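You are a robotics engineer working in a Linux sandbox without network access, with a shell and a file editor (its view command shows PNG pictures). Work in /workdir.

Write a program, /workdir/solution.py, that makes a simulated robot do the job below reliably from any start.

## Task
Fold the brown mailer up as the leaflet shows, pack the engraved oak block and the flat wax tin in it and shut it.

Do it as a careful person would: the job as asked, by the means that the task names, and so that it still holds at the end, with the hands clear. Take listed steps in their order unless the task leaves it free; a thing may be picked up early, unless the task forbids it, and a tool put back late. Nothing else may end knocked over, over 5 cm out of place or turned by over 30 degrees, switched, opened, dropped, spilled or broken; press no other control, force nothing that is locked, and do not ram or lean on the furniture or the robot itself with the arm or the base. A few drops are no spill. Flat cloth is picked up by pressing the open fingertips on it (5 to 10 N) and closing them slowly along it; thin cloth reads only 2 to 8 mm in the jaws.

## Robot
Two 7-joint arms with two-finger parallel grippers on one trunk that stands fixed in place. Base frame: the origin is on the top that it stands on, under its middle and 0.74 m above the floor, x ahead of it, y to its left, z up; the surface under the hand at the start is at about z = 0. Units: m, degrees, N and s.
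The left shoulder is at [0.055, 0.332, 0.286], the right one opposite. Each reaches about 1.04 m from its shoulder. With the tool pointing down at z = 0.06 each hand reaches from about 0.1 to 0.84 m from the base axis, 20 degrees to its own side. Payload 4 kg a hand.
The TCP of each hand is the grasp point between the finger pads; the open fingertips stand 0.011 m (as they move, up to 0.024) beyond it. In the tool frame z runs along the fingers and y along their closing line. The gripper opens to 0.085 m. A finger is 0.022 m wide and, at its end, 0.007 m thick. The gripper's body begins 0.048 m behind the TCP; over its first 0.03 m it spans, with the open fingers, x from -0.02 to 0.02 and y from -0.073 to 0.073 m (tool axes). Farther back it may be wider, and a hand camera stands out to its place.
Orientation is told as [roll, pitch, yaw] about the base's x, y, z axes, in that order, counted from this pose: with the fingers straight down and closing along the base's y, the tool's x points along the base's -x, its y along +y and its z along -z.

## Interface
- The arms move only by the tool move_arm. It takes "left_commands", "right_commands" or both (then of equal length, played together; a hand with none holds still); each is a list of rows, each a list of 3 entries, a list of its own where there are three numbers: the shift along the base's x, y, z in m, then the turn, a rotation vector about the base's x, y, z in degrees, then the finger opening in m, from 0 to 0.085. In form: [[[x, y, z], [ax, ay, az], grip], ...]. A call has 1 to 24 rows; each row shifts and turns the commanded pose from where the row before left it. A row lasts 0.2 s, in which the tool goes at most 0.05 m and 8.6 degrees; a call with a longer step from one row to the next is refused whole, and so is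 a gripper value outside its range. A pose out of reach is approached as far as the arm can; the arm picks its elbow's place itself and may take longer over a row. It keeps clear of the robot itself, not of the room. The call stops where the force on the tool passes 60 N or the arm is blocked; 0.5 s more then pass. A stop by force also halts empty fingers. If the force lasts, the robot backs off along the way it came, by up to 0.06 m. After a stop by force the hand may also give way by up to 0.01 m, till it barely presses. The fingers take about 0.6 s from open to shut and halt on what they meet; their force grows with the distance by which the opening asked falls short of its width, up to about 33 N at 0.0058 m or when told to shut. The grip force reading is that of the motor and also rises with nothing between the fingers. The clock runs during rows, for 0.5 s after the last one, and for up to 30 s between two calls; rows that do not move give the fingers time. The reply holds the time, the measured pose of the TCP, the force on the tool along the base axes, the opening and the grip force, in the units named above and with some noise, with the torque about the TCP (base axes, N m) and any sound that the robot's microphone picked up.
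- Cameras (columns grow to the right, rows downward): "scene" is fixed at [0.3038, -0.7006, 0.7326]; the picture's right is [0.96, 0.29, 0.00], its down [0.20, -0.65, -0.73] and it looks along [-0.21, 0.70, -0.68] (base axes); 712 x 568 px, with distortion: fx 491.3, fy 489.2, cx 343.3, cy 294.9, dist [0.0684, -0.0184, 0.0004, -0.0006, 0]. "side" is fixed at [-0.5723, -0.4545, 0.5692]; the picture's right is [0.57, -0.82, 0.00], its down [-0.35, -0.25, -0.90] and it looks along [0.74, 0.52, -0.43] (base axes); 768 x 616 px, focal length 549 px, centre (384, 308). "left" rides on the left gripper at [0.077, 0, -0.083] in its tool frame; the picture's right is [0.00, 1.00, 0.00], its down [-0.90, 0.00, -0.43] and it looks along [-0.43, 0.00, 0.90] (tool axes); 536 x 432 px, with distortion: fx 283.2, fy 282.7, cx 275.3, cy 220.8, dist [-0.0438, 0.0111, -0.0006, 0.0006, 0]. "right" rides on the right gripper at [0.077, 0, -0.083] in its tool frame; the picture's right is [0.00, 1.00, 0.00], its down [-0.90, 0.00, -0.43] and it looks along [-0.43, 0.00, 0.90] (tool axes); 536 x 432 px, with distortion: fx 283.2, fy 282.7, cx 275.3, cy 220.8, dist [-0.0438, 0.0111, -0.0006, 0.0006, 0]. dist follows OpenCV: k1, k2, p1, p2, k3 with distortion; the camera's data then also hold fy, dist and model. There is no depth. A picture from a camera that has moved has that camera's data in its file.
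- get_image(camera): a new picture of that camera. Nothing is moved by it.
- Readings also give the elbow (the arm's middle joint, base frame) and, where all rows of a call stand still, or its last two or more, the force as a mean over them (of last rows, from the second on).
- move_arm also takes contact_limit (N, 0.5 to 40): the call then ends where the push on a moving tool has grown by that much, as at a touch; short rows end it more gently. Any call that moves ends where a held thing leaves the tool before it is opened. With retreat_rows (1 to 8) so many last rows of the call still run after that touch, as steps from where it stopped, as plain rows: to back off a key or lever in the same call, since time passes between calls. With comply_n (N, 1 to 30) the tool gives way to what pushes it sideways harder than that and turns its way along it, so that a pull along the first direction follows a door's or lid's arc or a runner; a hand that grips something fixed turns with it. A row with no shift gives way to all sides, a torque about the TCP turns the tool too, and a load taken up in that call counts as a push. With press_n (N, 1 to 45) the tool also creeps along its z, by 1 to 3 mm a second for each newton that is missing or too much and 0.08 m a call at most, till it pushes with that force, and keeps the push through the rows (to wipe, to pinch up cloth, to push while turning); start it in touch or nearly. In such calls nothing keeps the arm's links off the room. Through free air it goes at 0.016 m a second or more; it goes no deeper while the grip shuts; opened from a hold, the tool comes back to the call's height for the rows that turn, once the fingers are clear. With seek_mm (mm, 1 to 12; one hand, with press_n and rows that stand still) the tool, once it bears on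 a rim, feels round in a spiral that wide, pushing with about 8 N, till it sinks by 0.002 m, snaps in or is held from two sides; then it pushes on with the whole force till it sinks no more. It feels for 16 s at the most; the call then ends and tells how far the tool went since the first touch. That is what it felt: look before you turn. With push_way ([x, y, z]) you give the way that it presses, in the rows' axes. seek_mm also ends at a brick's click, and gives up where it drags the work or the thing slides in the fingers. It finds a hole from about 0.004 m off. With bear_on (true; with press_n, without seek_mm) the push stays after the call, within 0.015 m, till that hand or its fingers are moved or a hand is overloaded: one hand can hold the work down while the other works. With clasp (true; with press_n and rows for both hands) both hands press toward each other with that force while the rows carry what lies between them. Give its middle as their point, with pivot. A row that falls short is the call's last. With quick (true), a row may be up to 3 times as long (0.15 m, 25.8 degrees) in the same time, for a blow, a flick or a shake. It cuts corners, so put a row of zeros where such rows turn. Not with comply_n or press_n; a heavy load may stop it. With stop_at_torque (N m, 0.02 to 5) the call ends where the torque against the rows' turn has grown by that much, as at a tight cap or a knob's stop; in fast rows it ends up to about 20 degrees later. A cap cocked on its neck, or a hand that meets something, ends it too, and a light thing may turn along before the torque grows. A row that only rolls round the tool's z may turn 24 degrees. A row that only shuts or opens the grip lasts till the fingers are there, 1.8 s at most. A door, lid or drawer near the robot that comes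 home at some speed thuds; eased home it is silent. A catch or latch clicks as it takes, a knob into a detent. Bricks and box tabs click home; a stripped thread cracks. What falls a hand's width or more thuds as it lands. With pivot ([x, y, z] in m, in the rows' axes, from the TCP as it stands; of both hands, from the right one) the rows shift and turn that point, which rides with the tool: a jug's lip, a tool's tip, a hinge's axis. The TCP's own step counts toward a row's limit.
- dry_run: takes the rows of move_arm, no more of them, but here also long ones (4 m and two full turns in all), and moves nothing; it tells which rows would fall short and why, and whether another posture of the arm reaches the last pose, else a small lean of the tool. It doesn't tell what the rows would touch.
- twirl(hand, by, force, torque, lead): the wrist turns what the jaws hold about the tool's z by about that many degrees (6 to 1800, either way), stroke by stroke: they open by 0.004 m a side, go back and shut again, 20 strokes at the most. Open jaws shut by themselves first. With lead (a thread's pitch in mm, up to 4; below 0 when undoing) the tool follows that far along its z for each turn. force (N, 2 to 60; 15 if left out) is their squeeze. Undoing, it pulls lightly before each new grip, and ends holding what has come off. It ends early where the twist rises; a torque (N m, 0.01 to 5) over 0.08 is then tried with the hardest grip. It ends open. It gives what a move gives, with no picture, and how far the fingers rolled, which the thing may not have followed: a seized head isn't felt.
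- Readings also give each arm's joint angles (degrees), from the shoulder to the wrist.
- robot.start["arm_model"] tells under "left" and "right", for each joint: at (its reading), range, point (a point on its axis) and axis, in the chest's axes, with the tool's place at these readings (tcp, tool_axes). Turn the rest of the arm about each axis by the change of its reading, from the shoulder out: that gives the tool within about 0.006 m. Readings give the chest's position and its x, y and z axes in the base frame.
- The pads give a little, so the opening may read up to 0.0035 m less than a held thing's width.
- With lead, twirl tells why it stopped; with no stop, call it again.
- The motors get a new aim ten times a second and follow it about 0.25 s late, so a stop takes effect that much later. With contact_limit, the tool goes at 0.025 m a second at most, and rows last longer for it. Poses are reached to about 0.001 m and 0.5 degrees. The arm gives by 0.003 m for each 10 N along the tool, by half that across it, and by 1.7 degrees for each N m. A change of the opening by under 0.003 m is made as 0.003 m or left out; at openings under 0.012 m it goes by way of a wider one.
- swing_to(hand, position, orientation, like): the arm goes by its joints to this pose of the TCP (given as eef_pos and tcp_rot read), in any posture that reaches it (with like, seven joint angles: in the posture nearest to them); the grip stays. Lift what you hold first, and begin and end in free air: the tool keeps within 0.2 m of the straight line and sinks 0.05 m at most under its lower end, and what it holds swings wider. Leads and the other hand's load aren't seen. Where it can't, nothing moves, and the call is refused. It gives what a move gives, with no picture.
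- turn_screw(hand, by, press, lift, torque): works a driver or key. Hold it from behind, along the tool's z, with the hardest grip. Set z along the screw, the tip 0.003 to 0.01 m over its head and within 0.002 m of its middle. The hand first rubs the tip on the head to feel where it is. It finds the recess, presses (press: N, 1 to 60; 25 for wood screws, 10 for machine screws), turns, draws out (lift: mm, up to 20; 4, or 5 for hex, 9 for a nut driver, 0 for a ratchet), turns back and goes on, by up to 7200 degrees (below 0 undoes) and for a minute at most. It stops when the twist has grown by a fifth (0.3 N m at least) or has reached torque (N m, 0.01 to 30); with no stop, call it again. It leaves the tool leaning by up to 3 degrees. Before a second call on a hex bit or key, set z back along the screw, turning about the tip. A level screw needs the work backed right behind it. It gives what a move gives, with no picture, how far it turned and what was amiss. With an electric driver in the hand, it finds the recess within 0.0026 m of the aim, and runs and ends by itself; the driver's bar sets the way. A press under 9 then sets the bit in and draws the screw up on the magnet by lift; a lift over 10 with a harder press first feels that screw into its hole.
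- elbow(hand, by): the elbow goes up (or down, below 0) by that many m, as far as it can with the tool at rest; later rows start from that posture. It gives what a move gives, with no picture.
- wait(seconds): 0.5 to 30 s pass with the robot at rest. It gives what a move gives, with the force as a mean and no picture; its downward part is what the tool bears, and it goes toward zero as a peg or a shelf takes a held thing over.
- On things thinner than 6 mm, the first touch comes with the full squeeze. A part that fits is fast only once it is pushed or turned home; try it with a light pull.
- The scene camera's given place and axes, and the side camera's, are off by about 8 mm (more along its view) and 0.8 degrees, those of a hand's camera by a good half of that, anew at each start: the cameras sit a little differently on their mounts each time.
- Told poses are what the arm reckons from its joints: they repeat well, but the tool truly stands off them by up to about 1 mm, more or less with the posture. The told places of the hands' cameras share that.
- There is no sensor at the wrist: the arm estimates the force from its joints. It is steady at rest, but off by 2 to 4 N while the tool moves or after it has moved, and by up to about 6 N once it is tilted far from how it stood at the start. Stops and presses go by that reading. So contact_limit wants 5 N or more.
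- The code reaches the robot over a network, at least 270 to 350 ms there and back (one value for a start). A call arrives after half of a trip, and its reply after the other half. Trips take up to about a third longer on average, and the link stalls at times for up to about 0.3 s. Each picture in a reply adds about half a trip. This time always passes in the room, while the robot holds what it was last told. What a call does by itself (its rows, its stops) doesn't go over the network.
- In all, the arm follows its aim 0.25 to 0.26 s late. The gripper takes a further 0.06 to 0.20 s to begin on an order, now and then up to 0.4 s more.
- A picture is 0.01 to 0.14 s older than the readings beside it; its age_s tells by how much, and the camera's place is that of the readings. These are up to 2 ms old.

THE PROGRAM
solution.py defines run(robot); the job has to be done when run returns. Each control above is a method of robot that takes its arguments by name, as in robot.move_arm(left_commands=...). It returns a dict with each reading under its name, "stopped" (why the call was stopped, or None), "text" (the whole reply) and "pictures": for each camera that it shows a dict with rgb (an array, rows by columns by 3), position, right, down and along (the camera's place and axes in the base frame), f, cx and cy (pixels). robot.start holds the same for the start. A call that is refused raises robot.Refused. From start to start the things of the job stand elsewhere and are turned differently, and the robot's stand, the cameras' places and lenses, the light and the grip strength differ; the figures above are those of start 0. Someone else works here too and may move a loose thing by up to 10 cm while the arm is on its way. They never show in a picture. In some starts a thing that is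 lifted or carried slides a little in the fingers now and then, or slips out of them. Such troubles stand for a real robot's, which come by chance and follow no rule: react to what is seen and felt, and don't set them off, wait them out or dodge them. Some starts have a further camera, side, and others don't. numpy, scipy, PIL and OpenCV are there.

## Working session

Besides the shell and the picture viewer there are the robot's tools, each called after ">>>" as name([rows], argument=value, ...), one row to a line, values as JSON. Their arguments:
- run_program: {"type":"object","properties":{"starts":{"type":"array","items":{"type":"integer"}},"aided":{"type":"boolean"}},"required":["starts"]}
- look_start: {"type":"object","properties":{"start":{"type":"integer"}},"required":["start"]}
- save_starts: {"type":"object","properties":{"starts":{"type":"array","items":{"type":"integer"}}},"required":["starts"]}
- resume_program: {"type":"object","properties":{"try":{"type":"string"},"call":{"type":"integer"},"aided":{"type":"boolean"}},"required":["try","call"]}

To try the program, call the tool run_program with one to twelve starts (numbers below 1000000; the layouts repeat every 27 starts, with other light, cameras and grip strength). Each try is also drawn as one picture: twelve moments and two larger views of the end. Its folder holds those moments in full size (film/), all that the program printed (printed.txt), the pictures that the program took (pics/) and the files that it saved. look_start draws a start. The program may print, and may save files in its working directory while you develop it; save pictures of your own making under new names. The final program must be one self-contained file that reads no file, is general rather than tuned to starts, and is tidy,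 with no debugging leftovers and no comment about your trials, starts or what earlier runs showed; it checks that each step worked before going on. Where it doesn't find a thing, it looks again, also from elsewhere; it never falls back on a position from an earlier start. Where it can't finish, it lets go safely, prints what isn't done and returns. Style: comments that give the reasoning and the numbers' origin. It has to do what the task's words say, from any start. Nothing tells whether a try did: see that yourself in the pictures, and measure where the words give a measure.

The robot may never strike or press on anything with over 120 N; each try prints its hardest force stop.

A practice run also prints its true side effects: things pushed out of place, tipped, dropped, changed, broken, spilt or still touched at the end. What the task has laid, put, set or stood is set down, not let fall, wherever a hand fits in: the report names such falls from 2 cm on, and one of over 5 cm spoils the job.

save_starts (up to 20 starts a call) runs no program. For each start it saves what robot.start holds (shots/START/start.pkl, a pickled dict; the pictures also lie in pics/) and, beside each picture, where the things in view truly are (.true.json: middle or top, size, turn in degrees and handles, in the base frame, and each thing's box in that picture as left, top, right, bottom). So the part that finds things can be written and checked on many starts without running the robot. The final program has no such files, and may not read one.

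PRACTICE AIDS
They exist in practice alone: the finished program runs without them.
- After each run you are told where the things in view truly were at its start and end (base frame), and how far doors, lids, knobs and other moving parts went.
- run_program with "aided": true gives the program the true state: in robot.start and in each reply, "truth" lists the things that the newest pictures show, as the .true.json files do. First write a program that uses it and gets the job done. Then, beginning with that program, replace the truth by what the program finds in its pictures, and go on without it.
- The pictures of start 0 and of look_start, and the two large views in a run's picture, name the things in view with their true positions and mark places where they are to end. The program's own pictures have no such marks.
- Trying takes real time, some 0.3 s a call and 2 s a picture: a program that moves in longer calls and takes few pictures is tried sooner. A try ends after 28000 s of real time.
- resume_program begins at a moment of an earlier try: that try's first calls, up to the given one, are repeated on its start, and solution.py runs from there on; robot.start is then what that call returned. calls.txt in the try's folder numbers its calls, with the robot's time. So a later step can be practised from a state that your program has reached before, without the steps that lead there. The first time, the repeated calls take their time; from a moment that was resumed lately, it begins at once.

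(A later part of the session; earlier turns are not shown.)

>>> run_program(starts=[109,125,137,138,141,142,145,146,149,150,153,154], aided=true)

```text
start 109: the program ran to its end; ended at 1281 s after 468 calls; force stops 0; side effects: none; picture: runs/095_start109/film.png
truly, at the start (base frame, m): brown mailer middle [0.137, 0.046, 0.002], turned -87.0 degrees; engraved oak block middle [0.353, 0.367, 0.01], turned -67.0 degrees; brown mailer inside top [0.141, 0.046, 0.003], turned -87.0 degrees; flat wax tin middle [0.255, -0.182, 0.01], turned -105.0 degrees; brown mailer right lid wing middle [0.331, -0.062, 0.002], turned to 0.0 degrees (shut 90.0, open 0.0); brown mailer tuck flap middle [0.415, 0.059, 0.002], turned to -0.0 degrees (shut 90.0, open 0.0); brown mailer lid middle [0.325, 0.055, 0.002], turned to -0.0 degrees (shut 90.0, open 0.0); brown mailer back wall middle [0.232, 0.05, 0.002], turned to -0.0 degrees (shut 90.0, open 0.0); brown mailer right back ear middle [0.236, -0.077, 0.002], turned to 0.0 degrees (shut 90.0, open 0.0); brown mailer left lid wing middle [0.32, 0.172, 0.002], turned to 0.0 degrees (shut 90.0, open 0.0); mailer leaflet middle [0.437, -0.311, 0.133], turned -93.0 degrees; brown mailer left back ear middle [0.224, 0.178, 0.002], turned to 0.0 degrees (shut 90.0, open 0.0); brown mailer right outer wall middle [0.143, -0.091, 0.002], turned to 0.0 degrees (shut 90.0, open 0.0); brown mailer right wall top middle [0.145, -0.128, 0.002], turned to 0.0 degrees (shut 90.0, open 0.0); brown mailer right inner wall middle [0.146, -0.164, 0.002], turned to 0.0 degrees (shut 90.0, open 0.0)
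truly, at the end (base frame, m): brown mailer middle [0.213, 0.02, 0.002], turned -90.0 degrees; flat wax tin middle [0.21, 0.06, 0.013], turned 75.0 degrees; mailer leaflet middle [0.437, -0.311, 0.133], turned -93.0 degrees; brown mailer left wall top middle [0.214, 0.12, 0.069], turned to 88.7 degrees (shut 90.0, open 0.0); brown mailer right wall top middle [0.213, -0.08, 0.069], turned to 83.6 degrees (shut 90.0, open 0.0); brown mailer left back ear middle [0.247, 0.12, 0.033], turned to 89.6 degrees (shut 90.0, open 0.0); brown mailer left lid wing middle [0.214, 0.112, 0.043], turned to 89.1 degrees (shut 90.0, open 0.0); brown mailer left outer wall middle [0.214, 0.123, 0.035], turned to 89.6 degrees (shut 90.0, open 0.0); brown mailer left inner wall middle [0.214, 0.116, 0.036], turned to 90.7 degrees (shut 90.0, open 0.0); brown mailer right back ear middle [0.246, -0.081, 0.033], turned to 89.6 degrees (shut 90.0, open 0.0); brown mailer right lid wing middle [0.213, -0.073, 0.043], turned to 89.1 degrees (shut 90.0, open 0.0); brown mailer right outer wall middle [0.213, -0.084, 0.035], turned to 89.6 degrees (shut 90.0, open 0.0); brown mailer right inner wall middle [0.213, -0.077, 0.036], turned to 95.7 degrees (shut 90.0, open 0.0); brown mailer lid middle [0.214, 0.02, 0.068], turned to 89.9 degrees (shut 90.0, open 0.0); brown mailer right front ear middle [0.179, -0.08, 0.034], turned to 89.5 degrees (shut 90.0, open 0.0); brown mailer back wall middle [0.274, 0.019, 0.035], turned to 91.0 degrees (shut 90.0, open 0.0)
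truly, parts that move: brown mailer right lid wing turns from 90 (shut) to 0 (open) degrees: 0 at the start, -0.2 to 103.5 on the way, 89.1 at the end; brown mailer tuck flap turns from 90 (shut) to 0 (open) degrees: -0 at the start, -0.4 to 118.4 on the way, 89.8 at the end; brown mailer lid turns from 90 (shut) to 0 (open) degrees: -0 at the start, -87.5 to 106.9 on the way, 89.9 at the end; brown mailer back wall turns from 90 (shut) to 0 (open) degrees: -0 at the start, -0.8 to 162 on the way, 91 at the end; brown mailer right back ear turns from 90 (shut) to 0 (open) degrees: 0 at the start, -77.9 to 144.3 on the way, 89.6 at the end; brown mailer left lid wing turns from 90 (shut) to 0 (open) degrees: 0 at the start, -0.9 to 106.3 on the way, 89.1 at the end; brown mailer left back ear turns from 90 (shut) to 0 (open) degrees: 0 at the start, -77.9 to 143.3 on the way, 89.6 at the end; brown mailer right outer wall turns from 90 (shut) to 0 (open) degrees: 0 at the start, -1.1 to 90.4 on the way, 89.6 at the end
DONE

start 125: the program ran to its end; ended at 1237 s after 453 calls; force stops 0; side effects: none; picture: runs/095_start125/film.png
truly, at the start (base frame, m): brown mailer middle [0.173, 0.111, 0.002], turned -82.0 degrees; engraved oak block middle [0.262, 0.387, 0.01], turned -89.0 degrees; brown mailer inside top [0.177, 0.112, 0.003], turned -82.0 degrees; flat wax tin middle [0.156, -0.222, 0.01], turned -89.0 degrees; brown mailer right lid wing middle [0.376, 0.022, 0.002], turned to 0.0 degrees (shut 90.0, open 0.0); brown mailer lid middle [0.359, 0.138, 0.002], turned to -0.0 degrees (shut 90.0, open 0.0); brown mailer right back ear middle [0.283, -0.002, 0.002], turned to 0.0 degrees (shut 90.0, open 0.0); brown mailer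 tuck flap middle [0.448, 0.15, 0.002], turned to -0.0 degrees (shut 90.0, open 0.0); brown mailer back wall middle [0.267, 0.125, 0.002], turned to -0.0 degrees (shut 90.0, open 0.0); brown mailer left lid wing middle [0.344, 0.254, 0.002], turned to 0.0 degrees (shut 90.0, open 0.0); brown mailer right outer wall middle [0.192, -0.024, 0.002], turned to 0.0 degrees (shut 90.0, open 0.0); brown mailer right wall top middle [0.197, -0.061, 0.002], turned to 0.0 degrees (shut 90.0, open 0.0); brown mailer left back ear middle [0.248, 0.251, 0.002], turned to 0.0 degrees (shut 90.0, open 0.0); brown mailer right inner wall middle [0.202, -0.097, 0.002], turned to 0.0 degrees (shut 90.0, open 0.0); brown mailer left outer wall middle [0.154, 0.247, 0.002], turned to 0.0 degrees (shut 90.0, open 0.0); brown mailer right front ear middle [0.098, -0.028, 0.002], turned to -0.0 degrees (shut 90.0, open 0.0)
truly, at the end (base frame, m): brown mailer middle [0.209, 0.019, 0.002], turned -89.0 degrees; engraved oak block middle [0.217, -0.01, 0.013], turned 1.0 degrees; flat wax tin middle [0.207, 0.054, 0.013], turned 61.0 degrees; mailer leaflet middle [0.426, -0.314, 0.133], turned -95.0 degrees; brown mailer left wall top middle [0.208, 0.12, 0.069], turned to 89.8 degrees (shut 90.0, open 0.0); brown mailer right wall top middle [0.21, -0.081, 0.069], turned to 86.6 degrees (shut 90.0, open 0.0); brown mailer left back ear middle [0.241, 0.12, 0.033], turned to 89.6 degrees (shut 90.0, open 0.0); brown mailer left lid wing middle [0.208, 0.112, 0.043], turned to 89.1 degrees (shut 90.0, open 0.0); brown mailer left outer wall middle [0.208, 0.123, 0.035], turned to 89.6 degrees (shut 90.0, open 0.0); brown mailer left inner wall middle [0.208, 0.116, 0.036], turned to 89.6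 degrees (shut 90.0, open 0.0); brown mailer right lid wing middle [0.21, -0.073, 0.043], turned to 89.1 degrees (shut 90.0, open 0.0); brown mailer right outer wall middle [0.21, -0.084, 0.035], turned to 89.6 degrees (shut 90.0, open 0.0); brown mailer right inner wall middle [0.21, -0.077, 0.036], turned to 92.8 degrees (shut 90.0, open 0.0); brown mailer lid middle [0.209, 0.019, 0.068], turned to 89.6 degrees (shut 90.0, open 0.0); brown mailer right front ear middle [0.176, -0.081, 0.034], turned to 89.5 degrees (shut 90.0, open 0.0); brown mailer back wall middle [0.27, 0.02, 0.035], turned to 91.0 degrees (shut 90.0, open 0.0)
truly, parts that move: brown mailer right lid wing turns from 90 (shut) to 0 (open) degrees: 0 at the start, -0.2 to 105.5 on the way, 89.1 at the end; brown mailer lid turns from 90 (shut) to 0 (open) degrees: -0 at the start, -87.5 to 104.3 on the way, 89.6 at the end; brown mailer right back ear turns from 90 (shut) to 0 (open) degrees: 0 at the start, -78.1 to 141.6 on the way, 89.5 at the end; brown mailer tuck flap turns from 90 (shut) to 0 (open) degrees: -0 at the start, -0 to 108.5 on the way, 90.1 at the end; brown mailer back wall turns from 90 (shut) to 0 (open) degrees: -0 at the start, -0.8 to 162 on the way, 91 at the end; brown mailer left lid wing turns from 90 (shut) to 0 (open) degrees: 0 at the start, -1.5 to 104.3 on the way, 89.1 at the end; brown mailer right outer wall turns from 90 (shut) to 0 (open) degrees: 0 at the start, -1.3 to 90.4 on the way, 89.6 at the end; brown mailer right wall top turns from 90 (shut) to 0 (open) degrees: 0 at the start, 0 to 88.3 on the way, 86.6 at the end
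DONE

start 137: the program ran to its end; ended at 1239 s after 457 calls; force stops 0; side effects: none; picture: runs/095_start137/film.png
truly, at the start (base frame, m): brown mailer middle [0.188, 0.133, 0.002], turned -83.0 degrees; engraved oak block middle [0.115, 0.637, 0.01], turned -56.0 degrees; brown mailer inside top [0.192, 0.134, 0.003], turned -83.0 degrees; flat wax tin middle [0.15, -0.185, 0.01], turned -171.0 degrees; brown mailer right lid wing middle [0.39, 0.04, 0.002], turned to 0.0 degrees (shut 90.0, open 0.0); brown mailer right back ear middle [0.296, 0.018, 0.002], turned to 0.0 degrees (shut 90.0, open 0.0); mailer leaflet middle [0.432, -0.22, 0.133], turned -98.0 degrees; brown mailer lid middle [0.375, 0.156, 0.002], turned to -0.0 degrees (shut 90.0, open 0.0); brown mailer back wall middle [0.282, 0.145, 0.002], turned to -0.0 degrees (shut 90.0, open 0.0); brown mailer right outer wall middle [0.204, -0.003, 0.002], turned to 0.0 degrees (shut 90.0, open 0.0); brown mailer right wall top middle [0.209, -0.039, 0.002], turned to 0.0 degrees (shut 90.0, open 0.0); brown mailer tuck flap middle [0.464, 0.167, 0.002], turned to -0.0 degrees (shut 90.0, open 0.0); brown mailer right inner wall middle [0.213, -0.075, 0.002], turned to 0.0 degrees (shut 90.0, open 0.0); brown mailer left lid wing middle [0.361, 0.273, 0.002], turned to 0.0 degrees (shut 90.0, open 0.0); brown mailer right front ear middle [0.11, -0.005, 0.002], turned to -0.0 degrees (shut 90.0, open 0.0); brown mailer left back ear middle [0.265, 0.271, 0.002], turned to 0.0 degrees (shut 90.0, open 0.0)
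truly, at the end (base frame, m): brown mailer middle [0.208, 0.019, 0.002], turned -90.0 degrees; engraved oak block middle [0.216, -0.007, 0.013], turned 0.0 degrees; brown mailer inside top [0.212, 0.019, 0.003], turned -90.0 degrees; flat wax tin middle [0.202, 0.058, 0.013], turned 56.0 degrees; mailer leaflet middle [0.432, -0.22, 0.133], turned -98.0 degrees; brown mailer left wall top middle [0.207, 0.119, 0.068], turned to 91.3 degrees (shut 90.0, open 0.0); brown mailer right wall top middle [0.208, -0.081, 0.069], turned to 89.5 degrees (shut 90.0, open 0.0); brown mailer left back ear middle [0.24, 0.119, 0.033], turned to 89.6 degrees (shut 90.0, open 0.0); brown mailer left lid wing middle [0.207, 0.111, 0.043], turned to 89.1 degrees (shut 90.0, open 0.0); brown mailer left outer wall middle [0.207, 0.122, 0.035], turned to 89.6 degrees (shut 90.0, open 0.0); brown mailer left inner wall middle [0.207, 0.115, 0.035], turned to 88.1 degrees (shut 90.0, open 0.0); brown mailer right back ear middle [0.241, -0.081, 0.033], turned to 89.6 degrees (shut 90.0, open 0.0); brown mailer left front ear middle [0.173, 0.119, 0.034], turned to 89.5 degrees (shut 90.0, open 0.0); brown mailer right lid wing middle [0.208, -0.074, 0.043], turned to 89.1 degrees (shut 90.0, open 0.0); brown mailer right outer wall middle [0.208, -0.085, 0.035], turned to 89.6 degrees (shut 90.0, open 0.0); brown mailer right inner wall middle [0.208, -0.078, 0.036], turned to 89.8 degrees (shut 90.0, open 0.0)
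truly, parts that move: brown mailer right lid wing turns from 90 (shut) to 0 (open) degrees: 0 at the start, -0.1 to 102.9 on the way, 89.1 at the end; brown mailer right back ear turns from 90 (shut) to 0 (open) degrees: 0 at the start, -77.5 to 144.5 on the way, 89.6 at the end; brown mailer lid turns from 90 (shut) to 0 (open) degrees: -0 at the start, -87 to 104.4 on the way, 89.3 at the end; brown mailer back wall turns from 90 (shut) to 0 (open) degrees: -0 at the start, -0.5 to 161.9 on the way, 91.1 at the end; brown mailer right outer wall turns from 90 (shut) to 0 (open) degrees: 0 at the start, -1.5 to 90.4 on the way, 89.6 at the end; brown mailer right wall top turns from 90 (shut) to 0 (open) degrees: 0 at the start, 0 to 93.3 on the way, 89.5 at the end; brown mailer tuck flap turns from 90 (shut) to 0 (open) degrees: -0 at the start, -0 to 107.5 on the way, 90.4 at the end; brown mailer right inner wall turns from 90 (shut) to 0 (open) degrees: 0 at the start, 0 to 110 on the way, 89.8 at the end
DONE

start 138: the program ran to its end; ended at 1266 s after 455 calls; force stops 0; side effects: none; picture: runs/095_start138/film.png
truly, at the start (base frame, m): brown mailer middle [0.196, -0.142, 0.002], turned 109.0 degrees; engraved oak block middle [0.207, -0.478, 0.01], turned -158.0 degrees; brown mailer inside top [0.192, -0.143, 0.003], turned 109.0 degrees; flat wax tin middle [0.05, 0.234, 0.01], turned -102.0 degrees; brown mailer front wall middle [0.286, -0.111, 0.002], turned to 0.0 degrees (shut 90.0, open 0.0); brown mailer left front ear middle [0.326, -0.233, 0.002], turned to -0.0 degrees (shut 90.0, open 0.0); brown mailer left inner wall middle [0.263, -0.341, 0.002], turned to 0.0 degrees (shut 90.0, open 0.0); brown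 mailer right front ear middle [0.244, 0.009, 0.002], turned to -0.0 degrees (shut 90.0, open 0.0); brown mailer left wall top middle [0.252, -0.307, 0.002], turned to 0.0 degrees (shut 90.0, open 0.0); brown mailer left outer wall middle [0.24, -0.272, 0.002], turned to 0.0 degrees (shut 90.0, open 0.0)
truly, at the end (base frame, m): brown mailer middle [0.209, 0.021, 0.002], turned -89.0 degrees; engraved oak block middle [0.217, -0.009, 0.013], turned 1.0 degrees; brown mailer inside top [0.213, 0.022, 0.003], turned -89.0 degrees; flat wax tin middle [0.201, 0.056, 0.013], turned 18.0 degrees; brown mailer left wall top middle [0.207, 0.122, 0.069], turned to 89.4 degrees (shut 90.0, open 0.0); brown mailer right wall top middle [0.211, -0.079, 0.069], turned to 88.7 degrees (shut 90.0, open 0.0); brown mailer left back ear middle [0.24, 0.122, 0.033], turned to 89.6 degrees (shut 90.0, open 0.0); brown mailer left lid wing middle [0.207, 0.114, 0.043], turned to 89.1 degrees (shut 90.0, open 0.0); brown mailer left outer wall middle [0.207, 0.125, 0.035], turned to 89.6 degrees (shut 90.0, open 0.0); brown mailer left inner wall middle [0.207, 0.118, 0.036], turned to 90.0 degrees (shut 90.0, open 0.0); brown mailer right back ear middle [0.244, -0.078, 0.033], turned to 89.6 degrees (shut 90.0, open 0.0); brown mailer left front ear middle [0.173, 0.121, 0.034], turned to 89.5 degrees (shut 90.0, open 0.0); brown mailer right lid wing middle [0.21, -0.071, 0.043], turned to 89.1 degrees (shut 90.0, open 0.0); brown mailer right outer wall middle [0.211, -0.082, 0.035], turned to 89.6 degrees (shut 90.0, open 0.0); brown mailer right inner wall middle [0.21, -0.075, 0.036], turned to 90.7 degrees (shut 90.0, open 0.0); brown mailer lid middle [0.209, 0.021, 0.068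], turned to 89.4 degrees (shut 90.0, open 0.0)
truly, parts that move: brown mailer front wall turns from 90 (shut) to 0 (open) degrees: 0 at the start, 0 to 129.7 on the way, 89.3 at the end; brown mailer left front ear turns from 90 (shut) to 0 (open) degrees: -0 at the start, -0 to 147.9 on the way, 89.5 at the end; brown mailer left inner wall turns from 90 (shut) to 0 (open) degrees: 0 at the start, 0 to 110.3 on the way, 90 at the end; brown mailer right front ear turns from 90 (shut) to 0 (open) degrees: -0 at the start, -0 to 144.9 on the way, 89.5 at the end; brown mailer left wall top turns from 90 (shut) to 0 (open) degrees: 0 at the start, 0 to 98.5 on the way, 89.4 at the end; brown mailer left outer wall turns from 90 (shut) to 0 (open) degrees: 0 at the start, 0 to 90.4 on the way, 89.6 at the end; brown mailer right inner wall turns from 90 (shut) to 0 (open) degrees: 0 at the start, 0 to 108.6 on the way, 90.7 at the end; brown mailer right wall top turns from 90 (shut) to 0 (open) degrees: 0 at the start, 0 to 91.2 on the way, 88.7 at the end
DONE

start 141: the program ran to its end; ended at 1299 s after 474 calls; force stops 0; side effects: none; picture: runs/095_start141/film.png
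truly, at the start (base frame, m): brown mailer middle [0.116, 0.157, 0.002], turned -90.0 degrees; engraved oak block middle [0.272, 0.565, 0.01], turned -87.0 degrees; brown mailer inside top [0.12, 0.157, 0.003], turned -90.0 degrees; flat wax tin middle [0.156, -0.213, 0.01], turned -157.0 degrees; brown mailer right lid wing middle [0.305, 0.041, 0.002], turned to 0.0 degrees (shut 90.0, open 0.0); brown mailer tuck flap middle [0.394, 0.158, 0.002], turned to -0.0 degrees (shut 90.0, open 0.0); brown mailer lid middle [0.304, 0.158, 0.002], turned to -0.0 degrees (shut 90.0, open 0.0); brown mailer right back ear middle [0.21, 0.03, 0.002], turned to 0.0 degrees (shut 90.0, open 0.0); brown mailer back wall middle [0.211, 0.157, 0.002], turned to -0.0 degrees (shut 90.0, open 0.0); mailer leaflet middle [0.428, -0.216, 0.133], turned -95.0 degrees; brown mailer left lid wing middle [0.305, 0.275, 0.002], turned to 0.0 degrees (shut 90.0, open 0.0); brown mailer right outer wall middle [0.116, 0.02, 0.002], turned to 0.0 degrees (shut 90.0, open 0.0); brown mailer right wall top middle [0.116, -0.017, 0.002], turned to 0.0 degrees (shut 90.0, open 0.0); brown mailer left back ear middle [0.209, 0.285, 0.002], turned to 0.0 degrees (shut 90.0, open 0.0); brown mailer right inner wall middle [0.116, -0.053, 0.002], turned to 0.0 degrees (shut 90.0, open 0.0); brown mailer left inner wall middle [0.115, 0.367, 0.002], turned to 0.0 degrees (shut 90.0, open 0.0)
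truly, at the end (base frame, m): brown mailer middle [0.212, 0.021, 0.002], turned -89.0 degrees; flat wax tin middle [0.208, 0.06, 0.013], turned 73.0 degrees; mailer leaflet middle [0.431, -0.22, 0.133], turned -96.0 degrees; brown mailer left wall top middle [0.21, 0.121, 0.069], turned to 90.1 degrees (shut 90.0, open 0.0); brown mailer right wall top middle [0.213, -0.079, 0.069], turned to 88.7 degrees (shut 90.0, open 0.0); brown mailer left lid wing middle [0.21, 0.113, 0.043], turned to 89.1 degrees (shut 90.0, open 0.0); brown mailer left outer wall middle [0.21, 0.124, 0.035], turned to 89.6 degrees (shut 90.0, open 0.0); brown mailer left inner wall middle [0.21, 0.117, 0.036], turned to 89.3 degrees (shut 90.0, open 0.0); brown mailer left front ear middle [0.176, 0.121, 0.034], turned to 89.5 degrees (shut 90.0, open 0.0); brown mailer right lid wing middle [0.212, -0.072, 0.043], turned to 89.1 degrees (shut 90.0, open 0.0); brown mailer right outer wall middle [0.213, -0.083, 0.035], turned to 89.6 degrees (shut 90.0, open 0.0); brown mailer right inner wall middle [0.213, -0.076, 0.036], turned to 90.7 degrees (shut 90.0, open 0.0); brown mailer lid middle [0.212, 0.021, 0.068], turned to 89.2 degrees (shut 90.0, open 0.0); brown mailer back wall middle [0.272, 0.021, 0.035], turned to 91.0 degrees (shut 90.0, open 0.0); brown mailer tuck flap middle [0.153, 0.02, 0.038], turned to 90.5 degrees (shut 90.0, open 0.0); brown mailer front wall middle [0.15, 0.02, 0.035], turned to 89.3 degrees (shut 90.0, open 0.0)
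truly, parts that move: brown mailer right lid wing turns from 90 (shut) to 0 (open) degrees: 0 at the start, 0 to 103.7 on the way, 89.1 at the end; brown mailer tuck flap turns from 90 (shut) to 0 (open) degrees: -0 at the start, -0 to 108.3 on the way, 90.5 at the end; brown mailer lid turns from 90 (shut) to 0 (open) degrees: -0 at the start, -88.2 to 104.5 on the way, 89.2 at the end; brown mailer right back ear turns from 90 (shut) to 0 (open) degrees: 0 at the start, -77.1 to 145 on the way, 89.6 at the end; brown mailer back wall turns from 90 (shut) to 0 (open) degrees: -0 at the start, -0.7 to 162 on the way, 91 at the end; brown mailer left lid wing turns from 90 (shut) to 0 (open) degrees: 0 at the start, -1.6 to 105.8 on the way, 89.1 at the end; brown mailer right outer wall turns from 90 (shut) to 0 (open) degrees: 0 at the start, -0.5 to 90.4 on the way, 89.6 at the end; brown mailer right wall top turns from 90 (shut) to 0 (open) degrees: 0 at the start, 0 to 97.1 on the way, 88.7 at the end
DONE

start 142: the program ran to its end; ended at 1329 s after 473 calls; force stops 0; side effects: none; picture: runs/095_start142/film.png
truly, at the start (base frame, m): brown mailer middle [0.126, -0.115, 0.002], turned -87.0 degrees; engraved oak block middle [0.062, 0.181, 0.01], turned 60.0 degrees; brown mailer inside top [0.13, -0.115, 0.003], turned -87.0 degrees; flat wax tin middle [0.195, -0.444, 0.01], turned -146.0 degrees; brown mailer tuck flap middle [0.404, -0.101, 0.002], turned to -0.0 degrees (shut 90.0, open 0.0); brown mailer left lid wing middle [0.309, 0.012, 0.002], turned to 0.0 degrees (shut 90.0, open 0.0); brown mailer lid middle [0.315, -0.105, 0.002], turned to -0.0 degrees (shut 90.0, open 0.0); brown mailer left back ear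 middle [0.213, 0.017, 0.002], turned to 0.0 degrees (shut 90.0, open 0.0); brown mailer back wall middle [0.221, -0.11, 0.002], turned to -0.0 degrees (shut 90.0, open 0.0); brown mailer right lid wing middle [0.321, -0.222, 0.002], turned to 0.0 degrees (shut 90.0, open 0.0); brown mailer right back ear middle [0.227, -0.238, 0.002], turned to 0.0 degrees (shut 90.0, open 0.0); brown mailer left outer wall middle [0.119, 0.022, 0.002], turned to 0.0 degrees (shut 90.0, open 0.0); mailer leaflet middle [0.382, -0.574, 0.133], turned -96.0 degrees; brown mailer left wall top middle [0.117, 0.058, 0.002], turned to 0.0 degrees (shut 90.0, open 0.0); brown mailer left inner wall middle [0.115, 0.095, 0.002], turned to 0.0 degrees (shut 90.0, open 0.0)
truly, at the end (base frame, m): brown mailer middle [0.206, 0.019, 0.002], turned -89.0 degrees; brown mailer inside top [0.21, 0.019, 0.003], turned -89.0 degrees; flat wax tin middle [0.2, 0.058, 0.013], turned 125.0 degrees; brown mailer left wall top middle [0.205, 0.119, 0.068], turned to 91.6 degrees (shut 90.0, open 0.0); brown mailer right wall top middle [0.208, -0.081, 0.069], turned to 88.7 degrees (shut 90.0, open 0.0); brown mailer left back ear middle [0.238, 0.12, 0.033], turned to 89.6 degrees (shut 90.0, open 0.0); brown mailer left lid wing middle [0.205, 0.112, 0.043], turned to 89.1 degrees (shut 90.0, open 0.0); brown mailer left outer wall middle [0.205, 0.123, 0.035], turned to 89.6 degrees (shut 90.0, open 0.0); brown mailer left inner wall middle [0.205, 0.116, 0.035], turned to 87.8 degrees (shut 90.0, open 0.0); brown mailer right back ear middle [0.241, -0.08, 0.033], turned to 89.6 degrees (shut 90.0, open 0.0); brown mailer right lid wing middle [0.207, -0.073, 0.043], turned to 89.1 degrees (shut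 90.0, open 0.0); brown mailer right outer wall middle [0.208, -0.084, 0.035], turned to 89.6 degrees (shut 90.0, open 0.0); brown mailer right inner wall middle [0.208, -0.077, 0.036], turned to 90.6 degrees (shut 90.0, open 0.0); brown mailer lid middle [0.207, 0.019, 0.068], turned to 89.2 degrees (shut 90.0, open 0.0); brown mailer right front ear middle [0.173, -0.081, 0.034], turned to 89.5 degrees (shut 90.0, open 0.0); brown mailer back wall middle [0.267, 0.02, 0.035], turned to 91.1 degrees (shut 90.0, open 0.0)
truly, parts that move: brown mailer tuck flap turns from 90 (shut) to 0 (open) degrees: -0 at the start, -0 to 109 on the way, 90.4 at the end; brown mailer left lid wing turns from 90 (shut) to 0 (open) degrees: 0 at the start, -2.3 to 105.4 on the way, 89.1 at the end; brown mailer lid turns from 90 (shut) to 0 (open) degrees: -0 at the start, -87.9 to 104.7 on the way, 89.2 at the end; brown mailer left back ear turns from 90 (shut) to 0 (open) degrees: 0 at the start, -77.3 to 145.3 on the way, 89.6 at the end; brown mailer back wall turns from 90 (shut) to 0 (open) degrees: -0 at the start, -0.7 to 162 on the way, 91.1 at the end; brown mailer right lid wing turns from 90 (shut) to 0 (open) degrees: 0 at the start, 0 to 104.1 on the way, 89.1 at the end; brown mailer right back ear turns from 90 (shut) to 0 (open) degrees: 0 at the start, -77.3 to 145.2 on the way, 89.6 at the end; brown mailer left outer wall turns from 90 (shut) to 0 (open) degrees: 0 at the start, 0 to 90.4 on the way, 89.6 at the end
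DONE

start 145: the program ran to its end; ended at 1237 s after 455 calls; force stops 0; side effects: none; picture: runs/095_start145/film.png
truly, at the start (base frame, m): brown mailer middle [0.205, -0.094, 0.002], turned 63.0 degrees; engraved oak block middle [0.194, -0.449, 0.01], turned -10.0 degrees; brown mailer inside top [0.201, -0.092, 0.003], turned 63.0 degrees; flat wax tin middle [0.151, 0.205, 0.01], turned -43.0 degrees; brown mailer right front ear middle [0.346, -0.023, 0.002], turned to -0.0 degrees (shut 90.0, open 0.0); brown mailer right inner wall middle [0.3, 0.093, 0.002], turned to 0.0 degrees (shut 90.0, open 0.0); brown mailer right wall top middle [0.283, 0.061, 0.002], turned to 0.0 degrees (shut 90.0, open 0.0); brown mailer right outer wall middle [0.267, 0.028, 0.002], turned to 0.0 degrees (shut 90.0, open 0.0); brown mailer front wall middle [0.289, -0.137, 0.002], turned to 0.0 degrees (shut 90.0, open 0.0)
truly, at the end (base frame, m): brown mailer middle [0.209, 0.02, 0.002], turned -90.0 degrees; engraved oak block middle [0.217, -0.006, 0.013], turned -179.0 degrees; brown mailer inside top [0.213, 0.02, 0.003], turned -90.0 degrees; flat wax tin middle [0.203, 0.06, 0.013], turned 93.0 degrees; brown mailer left wall top middle [0.208, 0.12, 0.069], turned to 90.5 degrees (shut 90.0, open 0.0); brown mailer right wall top middle [0.21, -0.08, 0.069], turned to 87.3 degrees (shut 90.0, open 0.0); brown mailer left back ear middle [0.242, 0.121, 0.033], turned to 89.6 degrees (shut 90.0, open 0.0); brown mailer left lid wing middle [0.208, 0.113, 0.043], turned to 89.1 degrees (shut 90.0, open 0.0); brown mailer left outer wall middle [0.208, 0.124, 0.035], turned to 89.6 degrees (shut 90.0, open 0.0); brown mailer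 left inner wall middle [0.208, 0.117, 0.035], turned to 88.9 degrees (shut 90.0, open 0.0); brown mailer right back ear middle [0.243, -0.08, 0.033], turned to 89.6 degrees (shut 90.0, open 0.0); brown mailer left front ear middle [0.174, 0.12, 0.034], turned to 89.5 degrees (shut 90.0, open 0.0); brown mailer right lid wing middle [0.21, -0.072, 0.043], turned to 89.1 degrees (shut 90.0, open 0.0); brown mailer right outer wall middle [0.21, -0.083, 0.035], turned to 89.6 degrees (shut 90.0, open 0.0); brown mailer right inner wall middle [0.21, -0.076, 0.036], turned to 92.0 degrees (shut 90.0, open 0.0); brown mailer lid middle [0.209, 0.02, 0.068], turned to 89.4 degrees (shut 90.0, open 0.0)
truly, parts that move: brown mailer right front ear turns from 90 (shut) to 0 (open) degrees: -0 at the start, -0 to 145.6 on the way, 89.5 at the end; brown mailer right inner wall turns from 90 (shut) to 0 (open) degrees: 0 at the start, 0 to 109.6 on the way, 92 at the end; brown mailer right wall top turns from 90 (shut) to 0 (open) degrees: 0 at the start, 0 to 89.9 on the way, 87.3 at the end; brown mailer right outer wall turns from 90 (shut) to 0 (open) degrees: 0 at the start, -0.8 to 90.4 on the way, 89.6 at the end; brown mailer front wall turns from 90 (shut) to 0 (open) degrees: 0 at the start, 0 to 130 on the way, 89.3 at the end; brown mailer right back ear turns from 90 (shut) to 0 (open) degrees: 0 at the start, -77.6 to 146.3 on the way, 89.6 at the end; brown mailer left front ear turns from 90 (shut) to 0 (open) degrees: -0 at the start, -0 to 144.5 on the way, 89.5 at the end; brown mailer right lid wing turns from 90 (shut) to 0 (open) degrees: 0 at the start, 0 to 103.8 on the way, 89.1 at the end
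DONE

start 146: the program ran to its end; ended at 695 s after 204 calls; force stops 0; side effects: none; picture: runs/095_start146/film.png
truly, at the start (base frame, m): brown mailer middle [0.145, -0.119, 0.002], turned -105.0 degrees; engraved oak block middle [0.335, 0.081, 0.01], turned 127.0 degrees; brown mailer inside top [0.148, -0.12, 0.003], turned -105.0 degrees; flat wax tin middle [0.059, -0.544, 0.01], turned 21.0 degrees; brown mailer left lid wing middle [0.358, -0.055, 0.002], turned to 0.0 degrees (shut 90.0, open 0.0); brown mailer left back ear middle [0.268, -0.02, 0.002], turned to 0.0 degrees (shut 90.0, open 0.0); brown mailer lid middle [0.326, -0.168, 0.002], turned to -0.0 degrees (shut 90.0, open 0.0); brown mailer tuck flap middle [0.413, -0.191, 0.002], turned to -0.0 degrees (shut 90.0, open 0.0); dark oak plank middle [-0.036, -0.985, 0.01], turned -6.0 degrees; brown mailer back wall middle [0.236, -0.143, 0.002], turned to -0.0 degrees (shut 90.0, open 0.0); brown mailer left wall top middle [0.19, 0.049, 0.002], turned to 0.0 degrees (shut 90.0, open 0.0); brown mailer left outer wall middle [0.18, 0.014, 0.002], turned to 0.0 degrees (shut 90.0, open 0.0); brown mailer left inner wall middle [0.199, 0.084, 0.002], turned to 0.0 degrees (shut 90.0, open 0.0); pale oak plank middle [-0.045, -1.071, 0.01], turned -6.0 degrees; brown mailer right lid wing middle [0.297, -0.281, 0.002], turned to 0.0 degrees (shut 90.0, open 0.0); brown mailer left front ear middle [0.087, 0.029, 0.002], turned to -0.0 degrees (shut 90.0, open 0.0)
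truly, at the end (base frame, m): brown mailer middle [0.144, -0.119, 0.002], turned -105.0 degrees; engraved oak block middle [0.308, -0.017, 0.013], turned 110.0 degrees; brown mailer inside top [0.148, -0.12, 0.003], turned -105.0 degrees; flat wax tin middle [0.059, -0.544, 0.01], turned 21.0 degrees; mailer leaflet middle [0.392, -0.576, 0.133], turned -96.0 degrees; brown mailer right lid wing middle [0.296, -0.281, 0.002], turned to -0.0 degrees (shut 90.0, open 0.0); brown mailer right back ear middle [0.202, -0.266, 0.002], turned to 0.0 degrees (shut 90.0, open 0.0); brown mailer lid middle [0.326, -0.168, 0.002], turned to 0.0 degrees (shut 90.0, open 0.0); brown mailer tuck flap middle [0.413, -0.191, 0.002], turned to -0.0 degrees (shut 90.0, open 0.0); brown mailer left inner wall middle [0.199, 0.084, 0.002], turned to -0.0 degrees (shut 90.0, open 0.0); brown mailer right wall top middle [0.099, -0.287, 0.002], turned to 0.0 degrees (shut 90.0, open 0.0); brown mailer right inner wall middle [0.09, -0.322, 0.002], turned to 0.0 degrees (shut 90.0, open 0.0); brown mailer back wall middle [0.236, -0.144, 0.002], turned to -0.0 degrees (shut 90.0, open 0.0); brown mailer right outer wall middle [0.109, -0.251, 0.002], turned to 0.0 degrees (shut 90.0, open 0.0); brown mailer left wall top middle [0.19, 0.049, 0.002], turned to -0.0 degrees (shut 90.0, open 0.0); brown mailer left outer wall middle [0.18, 0.013, 0.002], turned to 0.0 degrees (shut 90.0, open 0.0)
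truly, parts that move: brown mailer left lid wing turns from 90 (shut) to 0 (open) degrees: 0 at the start, 0 to 0 on the way, -0 at the end; brown mailer left back ear turns from 90 (shut) to 0 (open) degrees: 0 at the start, 0 to 0 on the way, -0 at the end; brown mailer lid turns from 90 (shut) to 0 (open) degrees: -0 at the start, -0 to -0 on the way, 0 at the end; brown mailer tuck flap turns from 90 (shut) to 0 (open) degrees: -0 at the start, -0 to -0 on the way, -0 at the end; brown mailer back wall turns from 90 (shut) to 0 (open) degrees: -0 at the start, -0 to -0 on the way, -0 at the end; brown mailer left wall top turns from 90 (shut) to 0 (open) degrees: 0 at the start, 0 to 0 on the way, -0 at the end; brown mailer left outer wall turns from 90 (shut) to 0 (open) degrees: 0 at the start, 0 to 0 on the way, 0 at the end; brown mailer left inner wall turns from 90 (shut) to 0 (open) degrees: 0 at the start, 0 to 0 on the way, -0 at the end
Trying to move the block and the tin out of the way: the block is not in the fingers.
Trying to move the block and the tin out of the way: the block is not in sight.
Trying to move the block and the tin out of the way: the block is not in sight.
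Trying to move the block and the tin out of the way: the block is not in sight.
Trying to move the block and the tin out of the way: the block is not in sight.
Trying to move the block and the tin out of the way: the block is not in sight.

start 149: the program ran to its end; ended at 1299 s after 470 calls; force stops 0; side effects: none; picture: runs/095_start149/film.png
truly, at the start (base frame, m): brown mailer middle [0.142, 0.146, 0.002], turned 73.0 degrees; engraved oak block middle [0.201, -0.122, 0.01], turned 110.0 degrees; brown mailer inside top [0.138, 0.147, 0.003], turned 73.0 degrees; flat wax tin middle [0.051, 0.61, 0.01], turned -121.0 degrees; brown mailer front wall middle [0.233, 0.118, 0.002], turned to 0.0 degrees (shut 90.0, open 0.0); brown mailer left front ear middle [0.194, -0.003, 0.002], turned to -0.0 degrees (shut 90.0, open 0.0); brown mailer right front ear middle [0.269, 0.24, 0.002], turned to -0.0 degrees (shut 90.0, open 0.0); brown mailer right inner wall middle [0.204, 0.347, 0.002], turned to 0.0 degrees (shut 90.0, open 0.0); brown mailer left outer wall middle [0.102, 0.015, 0.002], turned to 0.0 degrees (shut 90.0, open 0.0); brown mailer left wall top middle [0.091, -0.02, 0.002], turned to 0.0 degrees (shut 90.0, open 0.0); brown mailer right wall top middle [0.194, 0.312, 0.002], turned to 0.0 degrees (shut 90.0, open 0.0); brown mailer left inner wall middle [0.08, -0.055, 0.002], turned to 0.0 degrees (shut 90.0, open 0.0); brown mailer right outer wall middle [0.183, 0.277, 0.002], turned to 0.0 degrees (shut 90.0, open 0.0); brown mailer back wall middle [0.051, 0.174, 0.002], turned to -0.0 degrees (shut 90.0, open 0.0); brown mailer left back ear middle [0.015, 0.052, 0.002], turned to 0.0 degrees (shut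 90.0, open 0.0)
truly, at the end (base frame, m): brown mailer middle [0.208, 0.021, 0.002], turned -89.0 degrees; engraved oak block middle [0.216, -0.006, 0.013], turned -179.0 degrees; brown mailer inside top [0.212, 0.021, 0.003], turned -89.0 degrees; flat wax tin middle [0.2, 0.061, 0.013], turned 14.0 degrees; brown mailer left wall top middle [0.206, 0.121, 0.069], turned to 90.9 degrees (shut 90.0, open 0.0); brown mailer right wall top middle [0.209, -0.08, 0.069], turned to 86.8 degrees (shut 90.0, open 0.0); brown mailer left back ear middle [0.239, 0.121, 0.033], turned to 89.6 degrees (shut 90.0, open 0.0); brown mailer left lid wing middle [0.206, 0.113, 0.043], turned to 89.1 degrees (shut 90.0, open 0.0); brown mailer left outer wall middle [0.206, 0.124, 0.035], turned to 89.6 degrees (shut 90.0, open 0.0); brown mailer left inner wall middle [0.206, 0.117, 0.035], turned to 88.5 degrees (shut 90.0, open 0.0); brown mailer right back ear middle [0.242, -0.079, 0.033], turned to 89.6 degrees (shut 90.0, open 0.0); brown mailer left front ear middle [0.172, 0.12, 0.034], turned to 89.5 degrees (shut 90.0, open 0.0); brown mailer right lid wing middle [0.208, -0.072, 0.043], turned to 89.1 degrees (shut 90.0, open 0.0); brown mailer right outer wall middle [0.209, -0.083, 0.035], turned to 89.6 degrees (shut 90.0, open 0.0); brown mailer right inner wall middle [0.209, -0.076, 0.036], turned to 92.6 degrees (shut 90.0, open 0.0); brown mailer lid middle [0.208, 0.021, 0.068], turned to 89.1 degrees (shut 90.0, open 0.0)
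truly, parts that move: brown mailer front wall turns from 90 (shut) to 0 (open) degrees: 0 at the start, 0 to 128.5 on the way, 89.2 at the end; brown mailer left front ear turns from 90 (shut) to 0 (open) degrees: -0 at the start, -0 to 142.6 on the way, 89.5 at the end; brown mailer right front ear turns from 90 (shut) to 0 (open) degrees: -0 at the start, -0 to 145.3 on the way, 89.5 at the end; brown mailer right inner wall turns from 90 (shut) to 0 (open) degrees: 0 at the start, 0 to 110.2 on the way, 92.6 at the end; brown mailer left outer wall turns from 90 (shut) to 0 (open) degrees: 0 at the start, 0 to 90.4 on the way, 89.6 at the end; brown mailer left wall top turns from 90 (shut) to 0 (open) degrees: 0 at the start, 0 to 98.6 on the way, 90.9 at the end; brown mailer right wall top turns from 90 (shut) to 0 (open) degrees: 0 at the start, 0 to 91.6 on the way, 86.8 at the end; brown mailer left inner wall turns from 90 (shut) to 0 (open) degrees: 0 at the start, 0 to 107.4 on the way, 88.5 at the end
DONE

start 150: the program ran to its end; ended at 1231 s after 442 calls; force stops 0; side effects: none; picture: runs/095_start150/film.png
truly, at the start (base frame, m): brown mailer middle [0.207, -0.083, 0.002], turned 102.0 degrees; engraved oak block middle [0.185, -0.56, 0.01], turned -154.0 degrees; brown mailer inside top [0.204, -0.084, 0.003], turned 102.0 degrees; flat wax tin middle [0.036, 0.155, 0.01], turned 46.0 degrees; brown mailer front wall middle [0.3, -0.064, 0.002], turned to 0.0 degrees (shut 90.0, open 0.0); brown mailer right front ear middle [0.273, 0.06, 0.002], turned to -0.0 degrees (shut 90.0, open 0.0); brown mailer left front ear middle [0.325, -0.189, 0.002], turned to -0.0 degrees (shut 90.0, open 0.0); brown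 mailer right outer wall middle [0.18, 0.051, 0.002], turned to 0.0 degrees (shut 90.0, open 0.0); brown mailer right wall top middle [0.172, 0.087, 0.002], turned to 0.0 degrees (shut 90.0, open 0.0); brown mailer left outer wall middle [0.235, -0.218, 0.002], turned to 0.0 degrees (shut 90.0, open 0.0); brown mailer right inner wall middle [0.165, 0.122, 0.002], turned to 0.0 degrees (shut 90.0, open 0.0); brown mailer left wall top middle [0.243, -0.254, 0.002], turned to 0.0 degrees (shut 90.0, open 0.0); brown mailer back wall middle [0.114, -0.103, 0.002], turned to -0.0 degrees (shut 90.0, open 0.0); brown mailer right back ear middle [0.09, 0.022, 0.002], turned to 0.0 degrees (shut 90.0, open 0.0)
truly, at the end (base frame, m): brown mailer middle [0.211, 0.021, 0.002], turned -90.0 degrees; engraved oak block middle [0.219, -0.008, 0.013], turned 0.0 degrees; brown mailer inside top [0.215, 0.021, 0.003], turned -90.0 degrees; flat wax tin middle [0.209, 0.058, 0.013], turned -88.0 degrees; brown mailer left wall top middle [0.211, 0.121, 0.069], turned to 88.8 degrees (shut 90.0, open 0.0); brown mailer right wall top middle [0.212, -0.08, 0.069], turned to 86.5 degrees (shut 90.0, open 0.0); brown mailer left back ear middle [0.244, 0.121, 0.033], turned to 89.6 degrees (shut 90.0, open 0.0); brown mailer left lid wing middle [0.211, 0.113, 0.042], turned to 89.1 degrees (shut 90.0, open 0.0); brown mailer left outer wall middle [0.211, 0.124, 0.035], turned to 89.6 degrees (shut 90.0, open 0.0); brown mailer left inner wall middle [0.211, 0.117, 0.036], turned to 90.6 degrees (shut 90.0, open 0.0); brown mailer right back ear middle [0.245, -0.079, 0.033], turned to 89.6 degrees (shut 90.0, open 0.0); brown mailer left front ear middle [0.176, 0.121, 0.034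], turned to 89.5 degrees (shut 90.0, open 0.0); brown mailer right lid wing middle [0.212, -0.072, 0.042], turned to 89.1 degrees (shut 90.0, open 0.0); brown mailer right outer wall middle [0.212, -0.083, 0.035], turned to 89.6 degrees (shut 90.0, open 0.0); brown mailer right inner wall middle [0.212, -0.076, 0.036], turned to 92.8 degrees (shut 90.0, open 0.0); brown mailer lid middle [0.211, 0.021, 0.067], turned to 90.2 degrees (shut 90.0, open 0.0)
truly, parts that move: brown mailer front wall turns from 90 (shut) to 0 (open) degrees: 0 at the start, 0 to 129.1 on the way, 89.3 at the end; brown mailer right front ear turns from 90 (shut) to 0 (open) degrees: -0 at the start, -0 to 144.4 on the way, 89.5 at the end; brown mailer left front ear turns from 90 (shut) to 0 (open) degrees: -0 at the start, -0 to 147.8 on the way, 89.5 at the end; brown mailer right outer wall turns from 90 (shut) to 0 (open) degrees: 0 at the start, -0.4 to 90.4 on the way, 89.6 at the end; brown mailer right wall top turns from 90 (shut) to 0 (open) degrees: 0 at the start, 0 to 89.5 on the way, 86.5 at the end; brown mailer left outer wall turns from 90 (shut) to 0 (open) degrees: 0 at the start, 0 to 90.4 on the way, 89.6 at the end; brown mailer right inner wall turns from 90 (shut) to 0 (open) degrees: 0 at the start, 0 to 110.8 on the way, 92.8 at the end; brown mailer left wall top turns from 90 (shut) to 0 (open) degrees: 0 at the start, 0 to 99.7 on the way, 88.8 at the end
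DONE

start 153: the program ran to its end; ended at 1451 s after 511 calls; force stops 0; side effects: none; picture: runs/095_start153/film.png
truly, at the start (base frame, m): brown mailer middle [0.213, 0.086, 0.002], turned -98.0 degrees; engraved oak block middle [0.358, 0.3, 0.01], turned 38.0 degrees; brown mailer inside top [0.217, 0.086, 0.003], turned -98.0 degrees; flat wax tin middle [0.078, -0.214, 0.01], turned -113.0 degrees; brown mailer right lid wing middle [0.384, -0.055, 0.002], turned to 0.0 degrees (shut 90.0, open 0.0); brown mailer lid middle [0.4, 0.061, 0.002], turned to -0.0 degrees (shut 90.0, open 0.0); brown mailer right back ear middle [0.289, -0.053, 0.002], turned to 0.0 degrees (shut 90.0, open 0.0); brown mailer back wall middle [0.307, 0.074, 0.002], turned to -0.0 degrees (shut 90.0, open 0.0); brown mailer tuck flap middle [0.489, 0.049, 0.002], turned to -0.0 degrees (shut 90.0, open 0.0); brown mailer right outer wall middle [0.194, -0.049, 0.002], turned to 0.0 degrees (shut 90.0, open 0.0); brown mailer left lid wing middle [0.416, 0.177, 0.002], turned to 0.0 degrees (shut 90.0, open 0.0); brown mailer right wall top middle [0.189, -0.086, 0.002], turned to 0.0 degrees (shut 90.0, open 0.0); brown mailer left back ear middle [0.323, 0.2, 0.002], turned to 0.0 degrees (shut 90.0, open 0.0); brown mailer right inner wall middle [0.185, -0.122, 0.002], turned to 0.0 degrees (shut 90.0, open 0.0); mailer leaflet middle [0.43, -0.322, 0.133], turned -99.0 degrees; brown mailer left inner wall middle [0.241, 0.295, 0.002], turned to 0.0 degrees (shut 90.0, open 0.0)
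truly, at the end (base frame, m): brown mailer middle [0.21, 0.022, 0.002], turned -90.0 degrees; engraved oak block middle [0.218, -0.008, 0.013], turned 0.0 degrees; brown mailer inside top [0.214, 0.022, 0.003], turned -90.0 degrees; flat wax tin middle [0.206, 0.057, 0.013], turned 11.0 degrees; mailer leaflet middle [0.43, -0.322, 0.133], turned -99.0 degrees; brown mailer left wall top middle [0.209, 0.122, 0.069], turned to 88.9 degrees (shut 90.0, open 0.0); brown mailer right wall top middle [0.21, -0.078, 0.069], turned to 85.9 degrees (shut 90.0, open 0.0); brown mailer left back ear middle [0.243, 0.122, 0.033], turned to 89.6 degrees (shut 90.0, open 0.0); brown mailer left lid wing middle [0.21, 0.114, 0.043], turned to 89.1 degrees (shut 90.0, open 0.0); brown mailer left outer wall middle [0.209, 0.125, 0.035], turned to 89.6 degrees (shut 90.0, open 0.0); brown mailer left inner wall middle [0.209, 0.118, 0.036], turned to 90.4 degrees (shut 90.0, open 0.0); brown mailer right lid wing middle [0.21, -0.07, 0.043], turned to 89.1 degrees (shut 90.0, open 0.0); brown mailer right outer wall middle [0.21, -0.082, 0.035], turned to 89.6 degrees (shut 90.0, open 0.0); brown mailer right inner wall middle [0.21, -0.074, 0.036], turned to 93.5 degrees (shut 90.0, open 0.0); brown mailer lid middle [0.21, 0.022, 0.068], turned to 89.7 degrees (shut 90.0, open 0.0); brown mailer right front ear middle [0.176, -0.078, 0.034], turned to 89.5 degrees (shut 90.0, open 0.0)
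truly, parts that move: brown mailer right lid wing turns from 90 (shut) to 0 (open) degrees: 0 at the start, 0 to 106.3 on the way, 89.1 at the end; brown mailer lid turns from 90 (shut) to 0 (open) degrees: -0 at the start, -87.4 to 105.1 on the way, 89.7 at the end; brown mailer right back ear turns from 90 (shut) to 0 (open) degrees: 0 at the start, -77.2 to 146.4 on the way, 89.6 at the end; brown mailer back wall turns from 90 (shut) to 0 (open) degrees: -0 at the start, -0.7 to 161.8 on the way, 91 at the end; brown mailer tuck flap turns from 90 (shut) to 0 (open) degrees: -0 at the start, -0 to 118.2 on the way, 90 at the end; brown mailer right outer wall turns from 90 (shut) to 0 (open) degrees: 0 at the start, -1.1 to 90.4 on the way, 89.6 at the end; brown mailer left lid wing turns from 90 (shut) to 0 (open) degrees: 0 at the start, -0.9 to 103.3 on the way, 89.1 at the end; brown mailer right wall top turns from 90 (shut) to 0 (open) degrees: 0 at the start, 0 to 89.1 on the way, 85.9 at the end
Trying to raise the back wall: the lid did not come up.
Trying to pack the block: the block is not in the fingers.
DONE

start 154: the program ran to its end; ended at 1388 s after 489 calls; force stops 0; side effects: none; picture: runs/095_start154/film.png
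truly, at the start (base frame, m): brown mailer middle [0.2, 0.126, 0.002], turned -65.0 degrees; engraved oak block middle [0.181, 0.427, 0.01], turned 92.0 degrees; brown mailer inside top [0.204, 0.128, 0.003], turned -65.0 degrees; flat wax tin middle [0.14, -0.21, 0.01], turned -27.0 degrees; brown mailer right back ear middle [0.339, 0.05, 0.002], turned to 0.0 degrees (shut 90.0, open 0.0); brown mailer right lid wing middle [0.421, 0.1, 0.002], turned to 0.0 degrees (shut 90.0, open 0.0); brown mailer right wall top middle [0.273, -0.031, 0.002], turned to 0.0 degrees (shut 90.0, open 0.0); brown mailer right outer wall middle [0.258, 0.002, 0.002], turned to 0.0 degrees (shut 90.0, open 0.0); brown mailer right inner wall middle [0.288, -0.064, 0.002], turned to 0.0 degrees (shut 90.0, open 0.0); brown mailer back wall middle [0.286, 0.166, 0.002], turned to -0.0 degrees (shut 90.0, open 0.0); brown mailer lid middle [0.371, 0.206, 0.002], turned to -0.0 degrees (shut 90.0, open 0.0); brown mailer right front ear middle [0.169, -0.029, 0.002], turned to -0.0 degrees (shut 90.0, open 0.0); brown mailer tuck flap middle [0.453, 0.243, 0.002], turned to -0.0 degrees (shut 90.0, open 0.0); brown mailer front wall middle [0.114, 0.087, 0.002], turned to 0.0 degrees (shut 90.0, open 0.0); mailer leaflet middle [0.441, -0.326, 0.133], turned -96.0 degrees; brown mailer left lid wing middle [0.323, 0.312, 0.002], turned to 0.0 degrees (shut 90.0, open 0.0)
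truly, at the end (base frame, m): brown mailer middle [0.207, 0.02, 0.002], turned -89.0 degrees; engraved oak block middle [0.214, -0.008, 0.013], turned -179.0 degrees; brown mailer inside top [0.211, 0.02, 0.003], turned -89.0 degrees; mailer leaflet middle [0.441, -0.326, 0.133], turned -96.0 degrees; brown mailer left wall top middle [0.206, 0.12, 0.069], turned to 90.1 degrees (shut 90.0, open 0.0); brown mailer right wall top middle [0.209, -0.08, 0.069], turned to 89.6 degrees (shut 90.0, open 0.0); brown mailer left back ear middle [0.239, 0.12, 0.033], turned to 89.6 degrees (shut 90.0, open 0.0); brown mailer left lid wing middle [0.206, 0.112, 0.043], turned to 89.1 degrees (shut 90.0, open 0.0); brown mailer left outer wall middle [0.206, 0.123, 0.035], turned to 89.6 degrees (shut 90.0, open 0.0); brown mailer left inner wall middle [0.206, 0.116, 0.036], turned to 89.3 degrees (shut 90.0, open 0.0); brown mailer right back ear middle [0.242, -0.08, 0.033], turned to 89.6 degrees (shut 90.0, open 0.0); brown mailer left front ear middle [0.171, 0.119, 0.034], turned to 89.5 degrees (shut 90.0, open 0.0); brown mailer right lid wing middle [0.208, -0.073, 0.043], turned to 89.1 degrees (shut 90.0, open 0.0); brown mailer right outer wall middle [0.209, -0.084, 0.035], turned to 89.6 degrees (shut 90.0, open 0.0); brown mailer right inner wall middle [0.209, -0.077, 0.036], turned to 89.8 degrees (shut 90.0, open 0.0); brown mailer lid middle [0.207, 0.02, 0.068], turned to 89.4 degrees (shut 90.0, open 0.0)
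truly, parts that move: brown mailer right back ear turns from 90 (shut) to 0 (open) degrees: 0 at the start, -78 to 143 on the way, 89.6 at the end; brown mailer right lid wing turns from 90 (shut) to 0 (open) degrees: 0 at the start, 0 to 105.8 on the way, 89.1 at the end; brown mailer right wall top turns from 90 (shut) to 0 (open) degrees: 0 at the start, 0 to 91.9 on the way, 89.6 at the end; brown mailer right outer wall turns from 90 (shut) to 0 (open) degrees: 0 at the start, -0.3 to 90.4 on the way, 89.6 at the end; brown mailer right inner wall turns from 90 (shut) to 0 (open) degrees: 0 at the start, 0 to 110.3 on the way, 89.8 at the end; brown mailer back wall turns from 90 (shut) to 0 (open) degrees: -0 at the start, -0.7 to 162.1 on the way, 91.1 at the end; brown mailer lid turns from 90 (shut) to 0 (open) degrees: -0 at the start, -87.1 to 104.5 on the way, 89.4 at the end; brown mailer right front ear turns from 90 (shut) to 0 (open) degrees: -0 at the start, -0 to 144.4 on the way, 89.5 at the end
Trying to pack the tin: the tin is not in the fingers.
DONE
```

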